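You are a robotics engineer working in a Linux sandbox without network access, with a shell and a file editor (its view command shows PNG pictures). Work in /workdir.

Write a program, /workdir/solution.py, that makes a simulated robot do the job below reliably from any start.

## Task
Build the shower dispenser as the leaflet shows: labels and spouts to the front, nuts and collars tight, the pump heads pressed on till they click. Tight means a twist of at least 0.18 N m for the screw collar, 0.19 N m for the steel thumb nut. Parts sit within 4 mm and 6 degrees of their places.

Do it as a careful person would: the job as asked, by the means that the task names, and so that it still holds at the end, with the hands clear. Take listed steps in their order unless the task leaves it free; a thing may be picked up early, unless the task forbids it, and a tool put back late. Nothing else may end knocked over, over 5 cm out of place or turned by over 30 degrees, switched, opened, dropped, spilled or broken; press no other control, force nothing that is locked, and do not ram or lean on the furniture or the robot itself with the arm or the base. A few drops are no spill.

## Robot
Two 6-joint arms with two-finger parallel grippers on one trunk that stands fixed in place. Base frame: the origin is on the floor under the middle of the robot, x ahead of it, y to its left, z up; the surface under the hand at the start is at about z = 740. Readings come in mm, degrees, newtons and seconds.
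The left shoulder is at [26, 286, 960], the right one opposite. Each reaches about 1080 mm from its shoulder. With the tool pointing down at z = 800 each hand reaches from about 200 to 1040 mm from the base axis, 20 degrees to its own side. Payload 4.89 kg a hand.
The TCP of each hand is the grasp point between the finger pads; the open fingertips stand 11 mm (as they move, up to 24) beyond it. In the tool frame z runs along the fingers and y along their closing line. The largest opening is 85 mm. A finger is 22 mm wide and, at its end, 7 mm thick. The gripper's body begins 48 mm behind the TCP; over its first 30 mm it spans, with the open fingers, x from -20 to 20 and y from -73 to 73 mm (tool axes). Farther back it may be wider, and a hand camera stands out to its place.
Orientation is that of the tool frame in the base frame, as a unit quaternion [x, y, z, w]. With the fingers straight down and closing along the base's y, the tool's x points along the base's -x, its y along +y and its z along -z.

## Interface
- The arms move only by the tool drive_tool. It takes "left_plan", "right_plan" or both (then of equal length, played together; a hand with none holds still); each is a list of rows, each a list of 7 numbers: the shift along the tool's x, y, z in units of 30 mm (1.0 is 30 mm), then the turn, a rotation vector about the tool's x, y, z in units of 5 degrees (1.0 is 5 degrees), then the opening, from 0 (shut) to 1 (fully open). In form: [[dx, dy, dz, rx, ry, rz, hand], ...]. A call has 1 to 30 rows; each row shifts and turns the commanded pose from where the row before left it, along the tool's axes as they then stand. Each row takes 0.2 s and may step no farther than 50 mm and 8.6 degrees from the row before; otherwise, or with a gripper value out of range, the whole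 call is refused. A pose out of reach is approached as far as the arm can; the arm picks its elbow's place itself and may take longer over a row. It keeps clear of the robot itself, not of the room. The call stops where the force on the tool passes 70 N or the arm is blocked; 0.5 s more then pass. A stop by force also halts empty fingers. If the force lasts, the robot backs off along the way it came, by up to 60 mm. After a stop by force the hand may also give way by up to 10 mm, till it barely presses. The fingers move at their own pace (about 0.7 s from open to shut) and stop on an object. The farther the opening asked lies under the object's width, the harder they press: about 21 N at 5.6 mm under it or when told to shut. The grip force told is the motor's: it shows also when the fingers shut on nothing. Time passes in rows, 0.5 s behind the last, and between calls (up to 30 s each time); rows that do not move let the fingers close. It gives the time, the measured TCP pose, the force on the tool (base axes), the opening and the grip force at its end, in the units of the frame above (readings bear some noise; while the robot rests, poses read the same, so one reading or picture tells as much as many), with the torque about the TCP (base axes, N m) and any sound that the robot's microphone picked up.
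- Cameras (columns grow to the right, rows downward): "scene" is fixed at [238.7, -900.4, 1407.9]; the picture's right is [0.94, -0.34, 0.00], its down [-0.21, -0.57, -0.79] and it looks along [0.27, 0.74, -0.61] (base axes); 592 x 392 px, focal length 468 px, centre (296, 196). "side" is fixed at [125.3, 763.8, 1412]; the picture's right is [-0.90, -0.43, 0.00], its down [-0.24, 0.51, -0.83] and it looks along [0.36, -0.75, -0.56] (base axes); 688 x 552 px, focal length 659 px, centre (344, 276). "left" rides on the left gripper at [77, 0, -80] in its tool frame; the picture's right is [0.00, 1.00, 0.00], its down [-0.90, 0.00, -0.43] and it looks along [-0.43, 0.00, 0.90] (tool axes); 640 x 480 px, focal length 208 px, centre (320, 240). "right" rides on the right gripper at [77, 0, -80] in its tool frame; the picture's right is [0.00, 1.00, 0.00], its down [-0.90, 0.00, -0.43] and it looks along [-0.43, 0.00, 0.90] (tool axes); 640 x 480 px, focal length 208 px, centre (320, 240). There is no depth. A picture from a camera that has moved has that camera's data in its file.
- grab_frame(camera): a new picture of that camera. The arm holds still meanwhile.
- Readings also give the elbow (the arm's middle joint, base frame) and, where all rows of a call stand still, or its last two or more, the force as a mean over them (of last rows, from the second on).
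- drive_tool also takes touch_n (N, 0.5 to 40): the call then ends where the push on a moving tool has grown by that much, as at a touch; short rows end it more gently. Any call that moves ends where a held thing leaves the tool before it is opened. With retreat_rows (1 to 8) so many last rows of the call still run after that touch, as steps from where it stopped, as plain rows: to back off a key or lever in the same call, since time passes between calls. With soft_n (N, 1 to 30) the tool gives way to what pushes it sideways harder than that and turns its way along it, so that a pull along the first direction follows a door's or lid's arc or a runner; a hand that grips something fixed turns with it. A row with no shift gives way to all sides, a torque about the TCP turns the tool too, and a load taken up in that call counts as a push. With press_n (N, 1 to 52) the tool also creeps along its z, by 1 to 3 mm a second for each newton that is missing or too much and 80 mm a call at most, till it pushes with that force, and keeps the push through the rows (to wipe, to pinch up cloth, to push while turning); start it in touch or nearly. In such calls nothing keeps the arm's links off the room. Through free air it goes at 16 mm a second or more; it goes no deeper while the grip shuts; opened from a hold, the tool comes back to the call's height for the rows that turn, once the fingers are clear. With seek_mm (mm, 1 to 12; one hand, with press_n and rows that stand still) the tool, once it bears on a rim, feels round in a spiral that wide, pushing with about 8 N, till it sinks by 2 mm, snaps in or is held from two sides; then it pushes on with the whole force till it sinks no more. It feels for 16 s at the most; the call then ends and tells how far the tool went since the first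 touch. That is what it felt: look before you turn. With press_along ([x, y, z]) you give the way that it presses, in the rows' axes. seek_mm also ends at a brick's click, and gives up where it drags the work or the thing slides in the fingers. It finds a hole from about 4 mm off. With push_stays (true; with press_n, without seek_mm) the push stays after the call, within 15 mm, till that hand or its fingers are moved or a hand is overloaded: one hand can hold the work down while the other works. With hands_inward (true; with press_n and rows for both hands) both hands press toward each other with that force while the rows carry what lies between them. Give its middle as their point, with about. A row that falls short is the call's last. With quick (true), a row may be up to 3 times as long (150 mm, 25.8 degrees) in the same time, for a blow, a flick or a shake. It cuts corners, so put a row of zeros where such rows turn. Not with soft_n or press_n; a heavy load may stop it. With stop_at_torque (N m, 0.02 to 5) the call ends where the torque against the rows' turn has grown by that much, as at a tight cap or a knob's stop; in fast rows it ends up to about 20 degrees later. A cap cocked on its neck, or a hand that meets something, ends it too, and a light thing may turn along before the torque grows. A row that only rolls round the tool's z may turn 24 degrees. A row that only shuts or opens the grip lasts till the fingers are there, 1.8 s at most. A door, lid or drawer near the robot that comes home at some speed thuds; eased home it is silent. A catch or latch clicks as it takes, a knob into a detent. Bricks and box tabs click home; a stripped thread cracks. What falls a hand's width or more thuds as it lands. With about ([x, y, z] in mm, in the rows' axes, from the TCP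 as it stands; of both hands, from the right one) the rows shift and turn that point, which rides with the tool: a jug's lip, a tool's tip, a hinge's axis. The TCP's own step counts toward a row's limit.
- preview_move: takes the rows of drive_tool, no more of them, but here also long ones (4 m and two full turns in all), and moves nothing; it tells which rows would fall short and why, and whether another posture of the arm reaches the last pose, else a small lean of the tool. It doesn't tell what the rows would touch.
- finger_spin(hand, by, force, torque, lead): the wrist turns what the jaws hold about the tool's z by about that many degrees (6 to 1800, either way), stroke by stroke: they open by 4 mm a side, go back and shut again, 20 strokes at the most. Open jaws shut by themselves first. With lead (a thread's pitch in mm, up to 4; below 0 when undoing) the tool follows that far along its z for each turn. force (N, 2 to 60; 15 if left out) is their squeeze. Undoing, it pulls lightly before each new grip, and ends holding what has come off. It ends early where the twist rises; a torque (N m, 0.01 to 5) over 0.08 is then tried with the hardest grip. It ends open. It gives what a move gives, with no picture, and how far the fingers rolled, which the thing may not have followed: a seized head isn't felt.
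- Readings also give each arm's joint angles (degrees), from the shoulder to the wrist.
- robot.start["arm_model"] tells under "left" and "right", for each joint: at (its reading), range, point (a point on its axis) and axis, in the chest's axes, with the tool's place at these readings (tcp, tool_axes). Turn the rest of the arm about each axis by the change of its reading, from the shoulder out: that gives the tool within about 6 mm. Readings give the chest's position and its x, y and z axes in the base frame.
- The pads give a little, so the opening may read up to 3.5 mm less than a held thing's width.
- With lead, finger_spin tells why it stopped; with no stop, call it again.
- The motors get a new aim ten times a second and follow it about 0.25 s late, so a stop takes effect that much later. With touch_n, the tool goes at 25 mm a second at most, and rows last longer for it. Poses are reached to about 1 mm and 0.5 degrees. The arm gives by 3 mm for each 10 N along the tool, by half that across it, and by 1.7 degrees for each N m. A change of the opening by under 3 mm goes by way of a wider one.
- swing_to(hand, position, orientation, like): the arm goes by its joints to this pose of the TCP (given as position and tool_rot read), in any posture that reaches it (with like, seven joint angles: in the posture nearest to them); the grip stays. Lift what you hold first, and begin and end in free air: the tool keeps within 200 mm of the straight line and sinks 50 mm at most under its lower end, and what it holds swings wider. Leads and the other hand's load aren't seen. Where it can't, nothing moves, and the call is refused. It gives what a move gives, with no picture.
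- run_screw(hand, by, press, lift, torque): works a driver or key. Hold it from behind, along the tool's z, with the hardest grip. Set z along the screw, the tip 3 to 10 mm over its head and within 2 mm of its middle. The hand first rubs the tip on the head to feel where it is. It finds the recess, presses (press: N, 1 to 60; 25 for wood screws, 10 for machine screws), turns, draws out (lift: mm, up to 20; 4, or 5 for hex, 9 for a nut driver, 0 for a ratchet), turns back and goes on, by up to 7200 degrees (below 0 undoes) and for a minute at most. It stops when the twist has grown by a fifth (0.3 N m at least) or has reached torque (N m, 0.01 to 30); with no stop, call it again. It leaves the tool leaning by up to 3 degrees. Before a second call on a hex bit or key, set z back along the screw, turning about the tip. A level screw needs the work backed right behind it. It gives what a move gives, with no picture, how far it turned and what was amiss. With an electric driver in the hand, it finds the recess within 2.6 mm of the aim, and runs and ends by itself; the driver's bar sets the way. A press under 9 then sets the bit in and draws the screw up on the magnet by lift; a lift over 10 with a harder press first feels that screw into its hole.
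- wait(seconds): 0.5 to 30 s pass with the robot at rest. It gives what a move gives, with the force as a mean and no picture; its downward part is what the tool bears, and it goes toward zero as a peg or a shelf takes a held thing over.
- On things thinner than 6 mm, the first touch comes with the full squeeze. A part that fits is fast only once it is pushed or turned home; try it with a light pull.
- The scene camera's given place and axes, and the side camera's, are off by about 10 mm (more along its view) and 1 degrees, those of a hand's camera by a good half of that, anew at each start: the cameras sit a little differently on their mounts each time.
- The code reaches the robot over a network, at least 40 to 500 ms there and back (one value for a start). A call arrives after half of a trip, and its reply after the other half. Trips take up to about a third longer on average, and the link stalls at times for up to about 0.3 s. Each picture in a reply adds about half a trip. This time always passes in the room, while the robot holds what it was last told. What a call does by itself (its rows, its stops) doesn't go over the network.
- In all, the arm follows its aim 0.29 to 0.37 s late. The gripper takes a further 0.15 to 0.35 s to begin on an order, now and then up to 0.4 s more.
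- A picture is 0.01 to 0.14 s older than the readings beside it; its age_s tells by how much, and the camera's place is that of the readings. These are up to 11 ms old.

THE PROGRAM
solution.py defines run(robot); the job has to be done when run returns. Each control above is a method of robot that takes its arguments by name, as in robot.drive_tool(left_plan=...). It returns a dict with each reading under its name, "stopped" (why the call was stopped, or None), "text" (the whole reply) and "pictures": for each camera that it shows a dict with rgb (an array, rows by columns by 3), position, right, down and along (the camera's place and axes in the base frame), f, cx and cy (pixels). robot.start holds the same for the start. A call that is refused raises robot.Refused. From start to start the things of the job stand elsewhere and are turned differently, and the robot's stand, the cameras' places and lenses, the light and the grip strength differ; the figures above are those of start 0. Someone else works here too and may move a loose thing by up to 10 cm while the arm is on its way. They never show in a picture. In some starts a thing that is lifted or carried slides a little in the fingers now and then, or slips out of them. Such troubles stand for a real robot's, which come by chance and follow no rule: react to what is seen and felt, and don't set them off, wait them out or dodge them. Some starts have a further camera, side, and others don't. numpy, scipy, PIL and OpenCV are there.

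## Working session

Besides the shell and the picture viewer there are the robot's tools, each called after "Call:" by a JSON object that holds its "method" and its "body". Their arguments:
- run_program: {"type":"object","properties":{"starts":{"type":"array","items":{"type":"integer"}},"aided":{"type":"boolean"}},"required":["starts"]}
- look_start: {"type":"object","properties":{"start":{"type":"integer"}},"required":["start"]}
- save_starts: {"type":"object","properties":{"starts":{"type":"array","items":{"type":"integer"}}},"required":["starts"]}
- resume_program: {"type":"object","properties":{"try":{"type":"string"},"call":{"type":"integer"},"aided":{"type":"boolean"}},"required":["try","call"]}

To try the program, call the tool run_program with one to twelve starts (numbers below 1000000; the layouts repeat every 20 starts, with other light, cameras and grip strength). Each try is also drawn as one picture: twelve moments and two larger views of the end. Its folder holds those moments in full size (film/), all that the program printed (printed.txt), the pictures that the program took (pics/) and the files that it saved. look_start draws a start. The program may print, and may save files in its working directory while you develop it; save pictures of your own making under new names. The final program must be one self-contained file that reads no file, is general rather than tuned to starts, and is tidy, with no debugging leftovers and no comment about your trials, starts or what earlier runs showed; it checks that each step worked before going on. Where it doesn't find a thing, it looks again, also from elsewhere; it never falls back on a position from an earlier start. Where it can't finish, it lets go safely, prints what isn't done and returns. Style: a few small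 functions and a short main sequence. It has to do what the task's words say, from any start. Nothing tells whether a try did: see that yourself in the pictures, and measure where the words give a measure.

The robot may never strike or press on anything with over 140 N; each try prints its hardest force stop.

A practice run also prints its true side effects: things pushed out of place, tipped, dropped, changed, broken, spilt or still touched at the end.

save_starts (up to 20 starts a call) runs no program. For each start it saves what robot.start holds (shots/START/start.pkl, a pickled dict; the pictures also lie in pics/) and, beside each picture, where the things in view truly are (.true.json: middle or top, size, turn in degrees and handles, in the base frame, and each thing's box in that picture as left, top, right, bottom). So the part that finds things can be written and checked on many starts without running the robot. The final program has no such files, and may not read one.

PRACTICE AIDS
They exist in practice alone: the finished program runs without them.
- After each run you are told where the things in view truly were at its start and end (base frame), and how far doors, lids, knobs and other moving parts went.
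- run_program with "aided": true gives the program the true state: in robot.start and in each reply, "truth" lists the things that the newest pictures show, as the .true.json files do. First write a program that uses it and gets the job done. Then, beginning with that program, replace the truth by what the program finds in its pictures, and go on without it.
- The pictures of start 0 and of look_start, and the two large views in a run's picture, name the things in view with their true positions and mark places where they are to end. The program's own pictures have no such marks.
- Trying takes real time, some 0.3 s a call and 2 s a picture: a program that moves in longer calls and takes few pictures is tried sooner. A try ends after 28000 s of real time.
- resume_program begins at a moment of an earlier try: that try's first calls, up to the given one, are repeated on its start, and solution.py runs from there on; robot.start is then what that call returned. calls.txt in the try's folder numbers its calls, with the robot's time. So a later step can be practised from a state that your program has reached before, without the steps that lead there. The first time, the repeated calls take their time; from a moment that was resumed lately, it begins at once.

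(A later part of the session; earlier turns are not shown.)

Call:
{"method": "run_program", "body": {"starts": [125,129,133,120,121,122,123,126,131,137], "aided": true}}

```text
start 125: the program ran to its end; ended at 653 s after 345 calls; force stops 0; side effects: sd head0 on the floor; picture: runs/024_start125/film.png
truly, at the start (base frame, mm): dispenser bracket middle [631.0, 147.0, 799.0], turned 90.0 degrees; orange shampoo bottle middle [754.0, 522.0, 796.0], turned -159.0 degrees; pump middle [699.0, -140.0, 809.0], turned -90.0 degrees; cream conditioner bottle middle [737.0, 180.0, 796.0], turned 177.0 degrees; pump middle [699.0, -200.0, 809.0], turned -90.0 degrees; green body wash bottle middle [939.0, 285.0, 796.0], turned -1.0 degrees; pump middle [699.0, -260.0, 809.0], turned -90.0 degrees; lock bar middle [564.0, 100.0, 756.0], turned -90.0 degrees; screw collar middle [552.0, -114.0, 749.0], turned -3.0 degrees; pump head middle [628.0, 349.0, 750.0], turned -96.0 degrees; screw collar middle [633.0, -58.0, 749.0], turned -112.0 degrees; pump head middle [526.0, 295.0, 750.0], turned -58.0 degrees; screw collar middle [552.0, -326.0, 749.0], turned 78.0 degrees; pump head middle [671.0, 487.0, 750.0], turned -112.0 degrees; steel thumb nut middle [743.0, 348.0, 747.0], turned -33.0 degrees; steel thumb nut middle [681.0, 426.0, 747.0], turned -117.0 degrees
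truly, at the end (base frame, mm): dispenser bracket middle [657.0, 146.0, 799.0], turned 90.0 degrees; orange shampoo bottle middle [773.0, 403.0, 765.0], turned 66.0 degrees; pump middle [699.0, -140.0, 809.0], turned -90.0 degrees; cream conditioner bottle middle [726.0, 181.0, 781.0], turned -176.0 degrees; pump middle [721.0, -47.0, 749.0], turned -75.0 degrees; green body wash bottle middle [939.0, 285.0, 796.0], turned -1.0 degrees; pump middle [699.0, -260.0, 809.0], turned -90.0 degrees; lock bar middle [564.0, 100.0, 756.0], turned -90.0 degrees; screw collar middle [596.0, -126.0, 749.0], turned -20.0 degrees; pump head middle [672.0, 612.0, 10.0], turned -50.0 degrees; screw collar middle [633.0, -58.0, 749.0], turned -112.0 degrees; pump head middle [498.0, 364.0, 750.0], turned -90.0 degrees; screw collar middle [630.0, -91.0, 757.0], turned -111.0 degrees; pump head middle [649.0, 213.0, 765.0], turned -125.0 degrees; steel thumb nut middle [743.0, 348.0, 747.0], turned -33.0 degrees; steel thumb nut middle [681.0, 427.0, 747.0], turned -117.0 degrees
the fingers have met something
The dispenser is built.

start 129: the program ran to its end; ended at 596 s after 353 calls; force stops 0; side effects: none; picture: runs/024_start129/film.png
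truly, at the start (base frame, mm): dispenser bracket middle [608.0, -40.0, 799.0], turned -87.0 degrees; orange shampoo bottle middle [614.0, 201.0, 796.0], turned 0.0 degrees; pump middle [649.0, -240.0, 809.0], turned -90.0 degrees; cream conditioner bottle middle [732.0, 125.0, 796.0], turned -64.0 degrees; pump middle [649.0, -300.0, 809.0], turned -90.0 degrees; green body wash bottle middle [527.0, 486.0, 796.0], turned -166.0 degrees; pump middle [649.0, -360.0, 809.0], turned -90.0 degrees; lock bar middle [514.0, 0.0, 756.0], turned -90.0 degrees; screw collar middle [450.0, -126.0, 749.0], turned -86.0 degrees; pump head middle [499.0, 199.0, 750.0], turned -109.0 degrees; screw collar middle [551.0, -280.0, 749.0], turned -51.0 degrees; pump head middle [511.0, 258.0, 750.0], turned -66.0 degrees; screw collar middle [482.0, -352.0, 749.0], turned -130.0 degrees; pump head middle [620.0, 431.0, 750.0], turned 116.0 degrees; steel thumb nut middle [651.0, 291.0, 747.0], turned 48.0 degrees; steel thumb nut middle [711.0, 230.0, 747.0], turned -111.0 degrees
truly, at the end (base frame, mm): dispenser bracket middle [621.0, -39.0, 799.0], turned -86.0 degrees; orange shampoo bottle middle [560.0, 100.0, 774.0], turned -13.0 degrees; pump middle [649.0, -240.0, 809.0], turned -90.0 degrees; cream conditioner bottle middle [734.0, 124.0, 796.0], turned -63.0 degrees; pump middle [577.0, -114.0, 768.0], turned -106.0 degrees; green body wash bottle middle [554.0, -37.0, 784.0], turned 4.0 degrees; pump middle [649.0, -360.0, 809.0], turned -90.0 degrees; lock bar middle [509.0, -1.0, 756.0], turned -90.0 degrees; screw collar middle [450.0, -126.0, 749.0], turned -86.0 degrees; pump head middle [499.0, 199.0, 750.0], turned -109.0 degrees; screw collar middle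 [551.0, -280.0, 749.0], turned -51.0 degrees; pump head middle [684.0, 193.0, 750.0], turned -32.0 degrees; screw collar middle [475.0, -348.0, 749.0], turned 116.0 degrees; pump head middle [565.0, 319.0, 750.0], turned -22.0 degrees; steel thumb nut middle [651.0, 291.0, 747.0], turned 48.0 degrees; steel thumb nut middle [647.0, 219.0, 747.0], turned -178.0 degrees
the collar has moved
The dispenser is built.

start 133: the program ran to its end; ended at 570 s after 344 calls; force stops 0; side effects: none; picture: runs/024_start133/film.png
truly, at the start (base frame, mm): dispenser bracket middle [510.0, -34.0, 799.0], turned -83.0 degrees; orange shampoo bottle middle [387.0, 419.0, 796.0], turned -13.0 degrees; pump middle [549.0, -290.0, 809.0], turned -90.0 degrees; cream conditioner bottle middle [570.0, 411.0, 796.0], turned 165.0 degrees; pump middle [549.0, -350.0, 809.0], turned -90.0 degrees; green body wash bottle middle [621.0, 147.0, 796.0], turned 83.0 degrees; pump middle [549.0, -410.0, 809.0], turned -90.0 degrees; lock bar middle [414.0, -50.0, 756.0], turned -90.0 degrees; screw collar middle [431.0, -248.0, 749.0], turned -84.0 degrees; pump head middle [517.0, 249.0, 750.0], turned -106.0 degrees; screw collar middle [381.0, -339.0, 749.0], turned -117.0 degrees; pump head middle [378.0, 219.0, 750.0], turned -135.0 degrees; screw collar middle [447.0, -422.0, 749.0], turned -30.0 degrees; pump head middle [435.0, 325.0, 750.0], turned -49.0 degrees; steel thumb nut middle [466.0, 200.0, 747.0], turned 81.0 degrees; steel thumb nut middle [566.0, 324.0, 747.0], turned -116.0 degrees
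truly, at the end (base frame, mm): dispenser bracket middle [518.0, -33.0, 799.0], turned -83.0 degrees; orange shampoo bottle middle [387.0, 419.0, 796.0], turned -13.0 degrees; pump middle [549.0, -290.0, 809.0], turned -90.0 degrees; cream conditioner bottle middle [398.0, 282.0, 765.0], turned 63.0 degrees; pump middle [450.0, -117.0, 749.0], turned 61.0 degrees; green body wash bottle middle [602.0, 88.0, 796.0], turned 77.0 degrees; pump middle [549.0, -410.0, 809.0], turned -90.0 degrees; lock bar middle [414.0, -50.0, 756.0], turned -90.0 degrees; screw collar middle [431.0, -248.0, 749.0], turned -84.0 degrees; pump head middle [517.0, 249.0, 750.0], turned -106.0 degrees; screw collar middle [475.0, -206.0, 757.0], turned -106.0 degrees; pump head middle [373.0, 203.0, 750.0], turned -121.0 degrees; screw collar middle [546.0, -149.0, 772.0], turned -21.0 degrees; pump head middle [558.0, 130.0, 750.0], turned -130.0 degrees; steel thumb nut middle [466.0, 200.0, 747.0], turned 81.0 degrees; steel thumb nut middle [485.0, 228.0, 752.0], turned 7.0 degrees
the fingers have met something
The dispenser is built.

start 120: the program ran to its end; ended at 742 s after 363 calls; force stops 0; side effects: none; picture: runs/024_start120/film.png
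truly, at the start (base frame, mm): dispenser bracket middle [574.0, -76.0, 799.0], turned -100.0 degrees; orange shampoo bottle middle [487.0, 412.0, 796.0], turned -27.0 degrees; pump middle [599.0, -340.0, 809.0], turned -90.0 degrees; cream conditioner bottle middle [715.0, 253.0, 796.0], turned 126.0 degrees; pump middle [599.0, -400.0, 809.0], turned -90.0 degrees; green body wash bottle middle [837.0, 77.0, 796.0], turned 8.0 degrees; pump middle [599.0, -460.0, 809.0], turned -90.0 degrees; lock bar middle [464.0, -100.0, 756.0], turned -90.0 degrees; screw collar middle [422.0, -319.0, 749.0], turned -62.0 degrees; pump head middle [427.0, 134.0, 750.0], turned -89.0 degrees; screw collar middle [544.0, -436.0, 749.0], turned -85.0 degrees; pump head middle [476.0, 184.0, 750.0], turned -110.0 degrees; screw collar middle [456.0, -501.0, 749.0], turned -122.0 degrees; pump head middle [497.0, 254.0, 750.0], turned -75.0 degrees; steel thumb nut middle [524.0, 130.0, 747.0], turned -73.0 degrees; steel thumb nut middle [557.0, 234.0, 747.0], turned 7.0 degrees
truly, at the end (base frame, mm): dispenser bracket middle [574.0, -76.0, 799.0], turned -100.0 degrees; orange shampoo bottle middle [463.0, 15.0, 785.0], turned -17.0 degrees; pump middle [599.0, -340.0, 809.0], turned -90.0 degrees; cream conditioner bottle middle [715.0, 253.0, 796.0], turned 126.0 degrees; pump middle [538.0, -67.0, 768.0], turned -116.0 degrees; green body wash bottle middle [676.0, 101.0, 765.0], turned 34.0 degrees; pump middle [599.0, -460.0, 809.0], turned -90.0 degrees; lock bar middle [464.0, -101.0, 756.0], turned -90.0 degrees; screw collar middle [463.0, -374.0, 749.0], turned -54.0 degrees; pump head middle [564.0, 56.0, 758.0], turned -107.0 degrees; screw collar middle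 [544.0, -436.0, 749.0], turned -85.0 degrees; pump head middle [497.0, -155.0, 750.0], turned 14.0 degrees; screw collar middle [591.0, -7.0, 757.0], turned -112.0 degrees; pump head middle [497.0, 254.0, 750.0], turned -75.0 degrees; steel thumb nut middle [519.0, -33.0, 752.0], turned 172.0 degrees; steel thumb nut middle [557.0, 234.0, 747.0], turned 7.0 degrees
The dispenser is built.

start 121: the program ran to its end; ended at 691 s after 346 calls; force stops 0; side effects: none; picture: runs/024_start121/film.png
truly, at the start (base frame, mm): dispenser bracket middle [623.0, 47.0, 799.0], turned 104.0 degrees; orange shampoo bottle middle [663.0, 324.0, 796.0], turned -179.0 degrees; pump middle [649.0, -190.0, 809.0], turned -90.0 degrees; cream conditioner bottle middle [818.0, 514.0, 796.0], turned 170.0 degrees; pump middle [649.0, -250.0, 809.0], turned -90.0 degrees; green body wash bottle middle [705.0, 479.0, 796.0], turned 58.0 degrees; pump middle [649.0, -310.0, 809.0], turned -90.0 degrees; lock bar middle [514.0, 50.0, 756.0], turned -90.0 degrees; screw collar middle [459.0, -118.0, 749.0], turned -81.0 degrees; pump head middle [577.0, 330.0, 750.0], turned -129.0 degrees; screw collar middle [523.0, -254.0, 749.0], turned -96.0 degrees; pump head middle [511.0, 274.0, 750.0], turned -88.0 degrees; screw collar middle [507.0, -324.0, 749.0], turned -118.0 degrees; pump head middle [558.0, 494.0, 750.0], turned -100.0 degrees; steel thumb nut middle [584.0, 258.0, 747.0], turned -72.0 degrees; steel thumb nut middle [565.0, 419.0, 747.0], turned -113.0 degrees
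truly, at the end (base frame, mm): dispenser bracket middle [623.0, 47.0, 799.0], turned 104.0 degrees; orange shampoo bottle middle [591.0, 137.0, 816.0], turned -166.0 degrees; pump middle [649.0, -190.0, 809.0], turned -90.0 degrees; cream conditioner bottle middle [818.0, 514.0, 796.0], turned 170.0 degrees; pump middle [560.0, -73.0, 761.0], turned -80.0 degrees; green body wash bottle middle [689.0, 381.0, 765.0], turned -8.0 degrees; pump middle [649.0, -310.0, 809.0], turned -90.0 degrees; lock bar middle [514.0, 50.0, 756.0], turned -90.0 degrees; screw collar middle [459.0, -118.0, 749.0], turned -81.0 degrees; pump head middle [543.0, 197.0, 750.0], turned 71.0 degrees; screw collar middle [576.0, -48.0, 757.0], turned 171.0 degrees; pump head middle [511.0, 274.0, 750.0], turned -88.0 degrees; screw collar middle [562.0, -190.0, 749.0], turned -118.0 degrees; pump head middle [679.0, 204.0, 750.0], turned 169.0 degrees; steel thumb nut middle [583.0, 257.0, 747.0], turned -71.0 degrees; steel thumb nut middle [639.0, 184.0, 747.0], turned 48.0 degrees
The dispenser is built.

start 122: the program ran to its end; ended at 610 s after 374 calls; force stops 0; side effects: none; picture: runs/024_start122/film.png
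truly, at the start (base frame, mm): dispenser bracket middle [616.0, -61.0, 799.0], turned -102.0 degrees; orange shampoo bottle middle [731.0, 53.0, 796.0], turned 32.0 degrees; pump middle [649.0, -290.0, 809.0], turned -90.0 degrees; cream conditioner bottle middle [688.0, 274.0, 796.0], turned -11.0 degrees; pump middle [649.0, -350.0, 809.0], turned -90.0 degrees; green body wash bottle middle [809.0, 287.0, 796.0], turned -121.0 degrees; pump middle [649.0, -410.0, 809.0], turned -90.0 degrees; lock bar middle [511.0, -49.0, 756.0], turned -89.0 degrees; screw collar middle [502.0, -262.0, 749.0], turned -101.0 degrees; pump head middle [484.0, 189.0, 750.0], turned -90.0 degrees; screw collar middle [556.0, -270.0, 749.0], turned -88.0 degrees; pump head middle [591.0, 283.0, 750.0], turned 49.0 degrees; screw collar middle [509.0, -412.0, 749.0], turned 12.0 degrees; pump head middle [513.0, 297.0, 750.0], turned 48.0 degrees; steel thumb nut middle [580.0, 227.0, 747.0], turned -99.0 degrees; steel thumb nut middle [664.0, 184.0, 747.0], turned -114.0 degrees
truly, at the end (base frame, mm): dispenser bracket middle [618.0, -62.0, 799.0], turned -102.0 degrees; orange shampoo bottle middle [733.0, -78.0, 765.0], turned -37.0 degrees; pump middle [649.0, -290.0, 809.0], turned -90.0 degrees; cream conditioner bottle middle [556.0, 4.0, 783.0], turned 168.0 degrees; pump middle [754.0, -13.0, 771.0], turned -53.0 degrees; green body wash bottle middle [809.0, 287.0, 796.0], turned -121.0 degrees; pump middle [649.0, -410.0, 809.0], turned -90.0 degrees; lock bar middle [509.0, -49.0, 756.0], turned -89.0 degrees; screw collar middle [561.0, -78.0, 756.0], turned 127.0 degrees; pump head middle [611.0, 181.0, 750.0], turned -39.0 degrees; screw collar middle [556.0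, -270.0, 749.0], turned -88.0 degrees; pump head middle [591.0, 283.0, 750.0], turned 49.0 degrees; screw collar middle [760.0, -354.0, 749.0], turned -32.0 degrees; pump head middle [513.0, 297.0, 750.0], turned 48.0 degrees; steel thumb nut middle [580.0, 227.0, 747.0], turned -99.0 degrees; steel thumb nut middle [789.0, 185.0, 747.0], turned 96.0 degrees
the head has moved
The dispenser is built.

start 123: the program ran to its end; ended at 657 s after 355 calls; force stops 0; side effects: sd pump1 on the floor; picture: runs/024_start123/film.png
truly, at the start (base frame, mm): dispenser bracket middle [620.0, -44.0, 799.0], turned -83.0 degrees; orange shampoo bottle middle [786.0, 253.0, 796.0], turned -111.0 degrees; pump middle [649.0, -340.0, 809.0], turned -90.0 degrees; cream conditioner bottle middle [693.0, 175.0, 796.0], turned -127.0 degrees; pump middle [649.0, -400.0, 809.0], turned -90.0 degrees; green body wash bottle middle [500.0, 351.0, 796.0], turned -33.0 degrees; pump middle [649.0, -460.0, 809.0], turned -90.0 degrees; lock bar middle [514.0, -100.0, 756.0], turned -90.0 degrees; screw collar middle [550.0, -303.0, 749.0], turned 174.0 degrees; pump head middle [474.0, 99.0, 750.0], turned -74.0 degrees; screw collar middle [593.0, -379.0, 749.0], turned -112.0 degrees; pump head middle [510.0, 178.0, 750.0], turned -86.0 degrees; screw collar middle [508.0, -431.0, 749.0], turned -155.0 degrees; pump head middle [616.0, 227.0, 750.0], turned 41.0 degrees; steel thumb nut middle [617.0, 169.0, 747.0], turned -89.0 degrees; steel thumb nut middle [697.0, 268.0, 747.0], turned -4.0 degrees
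truly, at the end (base frame, mm): dispenser bracket middle [620.0, -44.0, 799.0], turned -83.0 degrees; orange shampoo bottle middle [603.0, -2.0, 791.0], turned -170.0 degrees; pump middle [649.0, -340.0, 809.0], turned -90.0 degrees; cream conditioner bottle middle [693.0, 175.0, 796.0], turned -127.0 degrees; pump middle [364.0, -241.0, 9.0], turned -18.0 degrees; green body wash bottle middle [516.0, 255.0, 765.0], turned 179.0 degrees; pump middle [649.0, -460.0, 809.0], turned -90.0 degrees; lock bar middle [514.0, -100.0, 756.0], turned -90.0 degrees; screw collar middle [601.0, -336.0, 749.0], turned 146.0 degrees; pump head middle [474.0, 99.0, 750.0], turned -74.0 degrees; screw collar middle [593.0, -379.0, 749.0], turned -112.0 degrees; pump head middle [480.0, 10.0, 758.0], turned -32.0 degrees; screw collar middle [740.0, -255.0, 757.0], turned -19.0 degrees; pump head middle [756.0, 100.0, 750.0], turned -150.0 degrees; steel thumb nut middle [617.0, 169.0, 747.0], turned -89.0 degrees; steel thumb nut middle [877.0, 27.0, 752.0], turned -19.0 degrees
The dispenser is built.

start 126: the program ran to its end; ended at 581 s after 353 calls; force stops 0; side effects: sd cream on the floor; picture: runs/024_start126/film.png
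truly, at the start (base frame, mm): dispenser bracket middle [718.0, 4.0, 799.0], turned 87.0 degrees; orange shampoo bottle middle [896.0, 174.0, 796.0], turned -110.0 degrees; pump middle [699.0, -340.0, 809.0], turned -90.0 degrees; cream conditioner bottle middle [569.0, 381.0, 796.0], turned 28.0 degrees; pump middle [699.0, -400.0, 809.0], turned -90.0 degrees; green body wash bottle middle [816.0, 311.0, 796.0], turned 2.0 degrees; pump middle [699.0, -460.0, 809.0], turned -90.0 degrees; lock bar middle [564.0, -100.0, 756.0], turned -90.0 degrees; screw collar middle [631.0, -292.0, 749.0], turned 56.0 degrees; pump head middle [531.0, 120.0, 750.0], turned -60.0 degrees; screw collar middle [518.0, -375.0, 749.0], turned -142.0 degrees; pump head middle [655.0, 267.0, 750.0], turned -84.0 degrees; screw collar middle [600.0, -518.0, 749.0], turned -73.0 degrees; pump head middle [577.0, 208.0, 750.0], turned 124.0 degrees; steel thumb nut middle [630.0, 140.0, 747.0], turned 115.0 degrees; steel thumb nut middle [724.0, 236.0, 747.0], turned -121.0 degrees
truly, at the end (base frame, mm): dispenser bracket middle [718.0, 4.0, 799.0], turned 87.0 degrees; orange shampoo bottle middle [732.0, 48.0, 791.0], turned 176.0 degrees; pump middle [699.0, -340.0, 809.0], turned -90.0 degrees; cream conditioner bottle middle [-486.0, 694.0, 25.0], turned 153.0 degrees; pump middle [754.0, -250.0, 749.0], turned -137.0 degrees; green body wash bottle middle [816.0, 311.0, 796.0], turned 2.0 degrees; pump middle [699.0, -460.0, 809.0], turned -90.0 degrees; lock bar middle [557.0, -100.0, 756.0], turned -88.0 degrees; screw collar middle [632.0, -291.0, 749.0], turned 58.0 degrees; pump head middle [637.0, 75.0, 750.0], turned 43.0 degrees; screw collar middle [602.0,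 -369.0, 749.0], turned 172.0 degrees; pump head middle [655.0, 267.0, 750.0], turned -84.0 degrees; screw collar middle [601.0, -323.0, 749.0], turned -43.0 degrees; pump head middle [573.0, 118.0, 750.0], turned -80.0 degrees; steel thumb nut middle [591.0, -60.0, 747.0], turned 36.0 degrees; steel thumb nut middle [724.0, 236.0, 747.0], turned -121.0 degrees
The dispenser is built.

start 131: the program ran to its end; ended at 347 s after 175 calls; force stops 0; side effects: none; picture: runs/024_start131/film.png
truly, at the start (base frame, mm): dispenser bracket middle [788.0, 58.0, 799.0], turned 84.0 degrees; orange shampoo bottle middle [719.0, 423.0, 796.0], turned 59.0 degrees; pump middle [749.0, -240.0, 809.0], turned -90.0 degrees; cream conditioner bottle middle [884.0, 355.0, 796.0], turned 138.0 degrees; pump middle [749.0, -300.0, 809.0], turned -90.0 degrees; green body wash bottle middle [768.0, 304.0, 796.0], turned 12.0 degrees; pump middle [749.0, -360.0, 809.0], turned -90.0 degrees; lock bar middle [614.0, 0.0, 756.0], turned -90.0 degrees; screw collar middle [673.0, -112.0, 749.0], turned -81.0 degrees; pump head middle [688.0, 164.0, 750.0], turned 178.0 degrees; screw collar middle [559.0, -282.0, 749.0], turned 149.0 degrees; pump head middle [570.0, 227.0, 750.0], turned -118.0 degrees; screw collar middle [664.0, -308.0, 749.0], turned -51.0 degrees; pump head middle [694.0, 345.0, 750.0], turned -100.0 degrees; steel thumb nut middle [667.0, 287.0, 747.0], turned -92.0 degrees; steel thumb nut middle [794.0, 380.0, 747.0], turned -113.0 degrees
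truly, at the end (base frame, mm): dispenser bracket middle [788.0, 58.0, 799.0], turned 84.0 degrees; orange shampoo bottle middle [561.0, 171.0, 765.0], turned 100.0 degrees; pump middle [749.0, -240.0, 809.0], turned -90.0 degrees; cream conditioner bottle middle [884.0, 355.0, 796.0], turned 138.0 degrees; pump middle [692.0, -159.0, 749.0], turned -83.0 degrees; green body wash bottle middle [700.0, 339.0, 770.0], turned 62.0 degrees; pump middle [749.0, -360.0, 809.0], turned -90.0 degrees; lock bar middle [612.0, -2.0, 756.0], turned -89.0 degrees; screw collar middle [673.0, -112.0, 749.0], turned -81.0 degrees; pump head middle [648.0, 150.0, 750.0], turned 178.0 degrees; screw collar middle [566.0, -339.0, 749.0], turned 151.0 degrees; pump head middle [559.0, 238.0, 750.0], turned -112.0 degrees; screw collar middle [664.0, -308.0, 749.0], turned -51.0 degrees; pump head middle [678.0, 401.0, 750.0], turned -50.0 degrees; steel thumb nut middle [667.0, 287.0, 747.0], turned -91.0 degrees; steel thumb nut middle [794.0, 380.0, 747.0], turned -113.0 degrees
the collar has moved
the fingers have met something
the left arm fell short: None
the left arm fell short: None
the left arm fell short: None
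The dispenser is not finished: the left arm fell short: None. Fitted so far: nothing.

start 137: the program ran to its end; ended at 324 s after 179 calls; force stops 0; side effects: none; picture: runs/024_start137/film.png
truly, at the start (base frame, mm): dispenser bracket middle [656.0, 70.0, 799.0], turned 85.0 degrees; orange shampoo bottle middle [547.0, 223.0, 796.0], turned 174.0 degrees; pump middle [599.0, -190.0, 809.0], turned -90.0 degrees; cream conditioner bottle middle [598.0, 352.0, 796.0], turned 109.0 degrees; pump middle [599.0, -250.0, 809.0], turned -90.0 degrees; green body wash bottle middle [621.0, 509.0, 796.0], turned 46.0 degrees; pump middle [599.0, -310.0, 809.0], turned -90.0 degrees; lock bar middle [464.0, 50.0, 756.0], turned -90.0 degrees; screw collar middle [527.0, -40.0, 749.0], turned -86.0 degrees; pump head middle [445.0, 285.0, 750.0], turned -109.0 degrees; screw collar middle [448.0, -206.0, 749.0], turned -105.0 degrees; pump head middle [477.0, 366.0, 750.0], turned -108.0 degrees; screw collar middle [443.0, -281.0, 749.0], turned -81.0 degrees; pump head middle [448.0, 470.0, 750.0], turned -107.0 degrees; steel thumb nut middle [613.0, 268.0, 747.0], turned -94.0 degrees; steel thumb nut middle [662.0, 392.0, 747.0], turned -72.0 degrees
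truly, at the end (base frame, mm): dispenser bracket middle [656.0, 70.0, 799.0], turned 85.0 degrees; orange shampoo bottle middle [475.0, 267.0, 765.0], turned -67.0 degrees; pump middle [599.0, -190.0, 809.0], turned -90.0 degrees; cream conditioner bottle middle [598.0, 352.0, 796.0], turned 109.0 degrees; pump middle [676.0, -156.0, 749.0], turned -106.0 degrees; green body wash bottle middle [621.0, 509.0, 796.0], turned 46.0 degrees; pump middle [599.0, -310.0, 809.0], turned -90.0 degrees; lock bar middle [464.0, 50.0, 756.0], turned -90.0 degrees; screw collar middle [527.0, -40.0, 749.0], turned -86.0 degrees; pump head middle [440.0, 307.0, 750.0], turned -93.0 degrees; screw collar middle [448.0, -206.0, 749.0], turned -105.0 degrees; pump head middle [477.0, 366.0, 750.0], turned -108.0 degrees; screw collar middle [392.0, -93.0, 749.0], turned 133.0 degrees; pump head middle [448.0, 470.0, 750.0], turned -107.0 degrees; steel thumb nut middle [613.0, 268.0, 747.0], turned -94.0 degrees; steel thumb nut middle [662.0, 392.0, 747.0], turned -72.0 degrees
the bottle has left the fingers
the left arm fell short: None
the left arm fell short: None
the left arm fell short: None
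the left arm fell short: None
the collar is not where it was
the fingers have missed the head
The dispenser is built.
```

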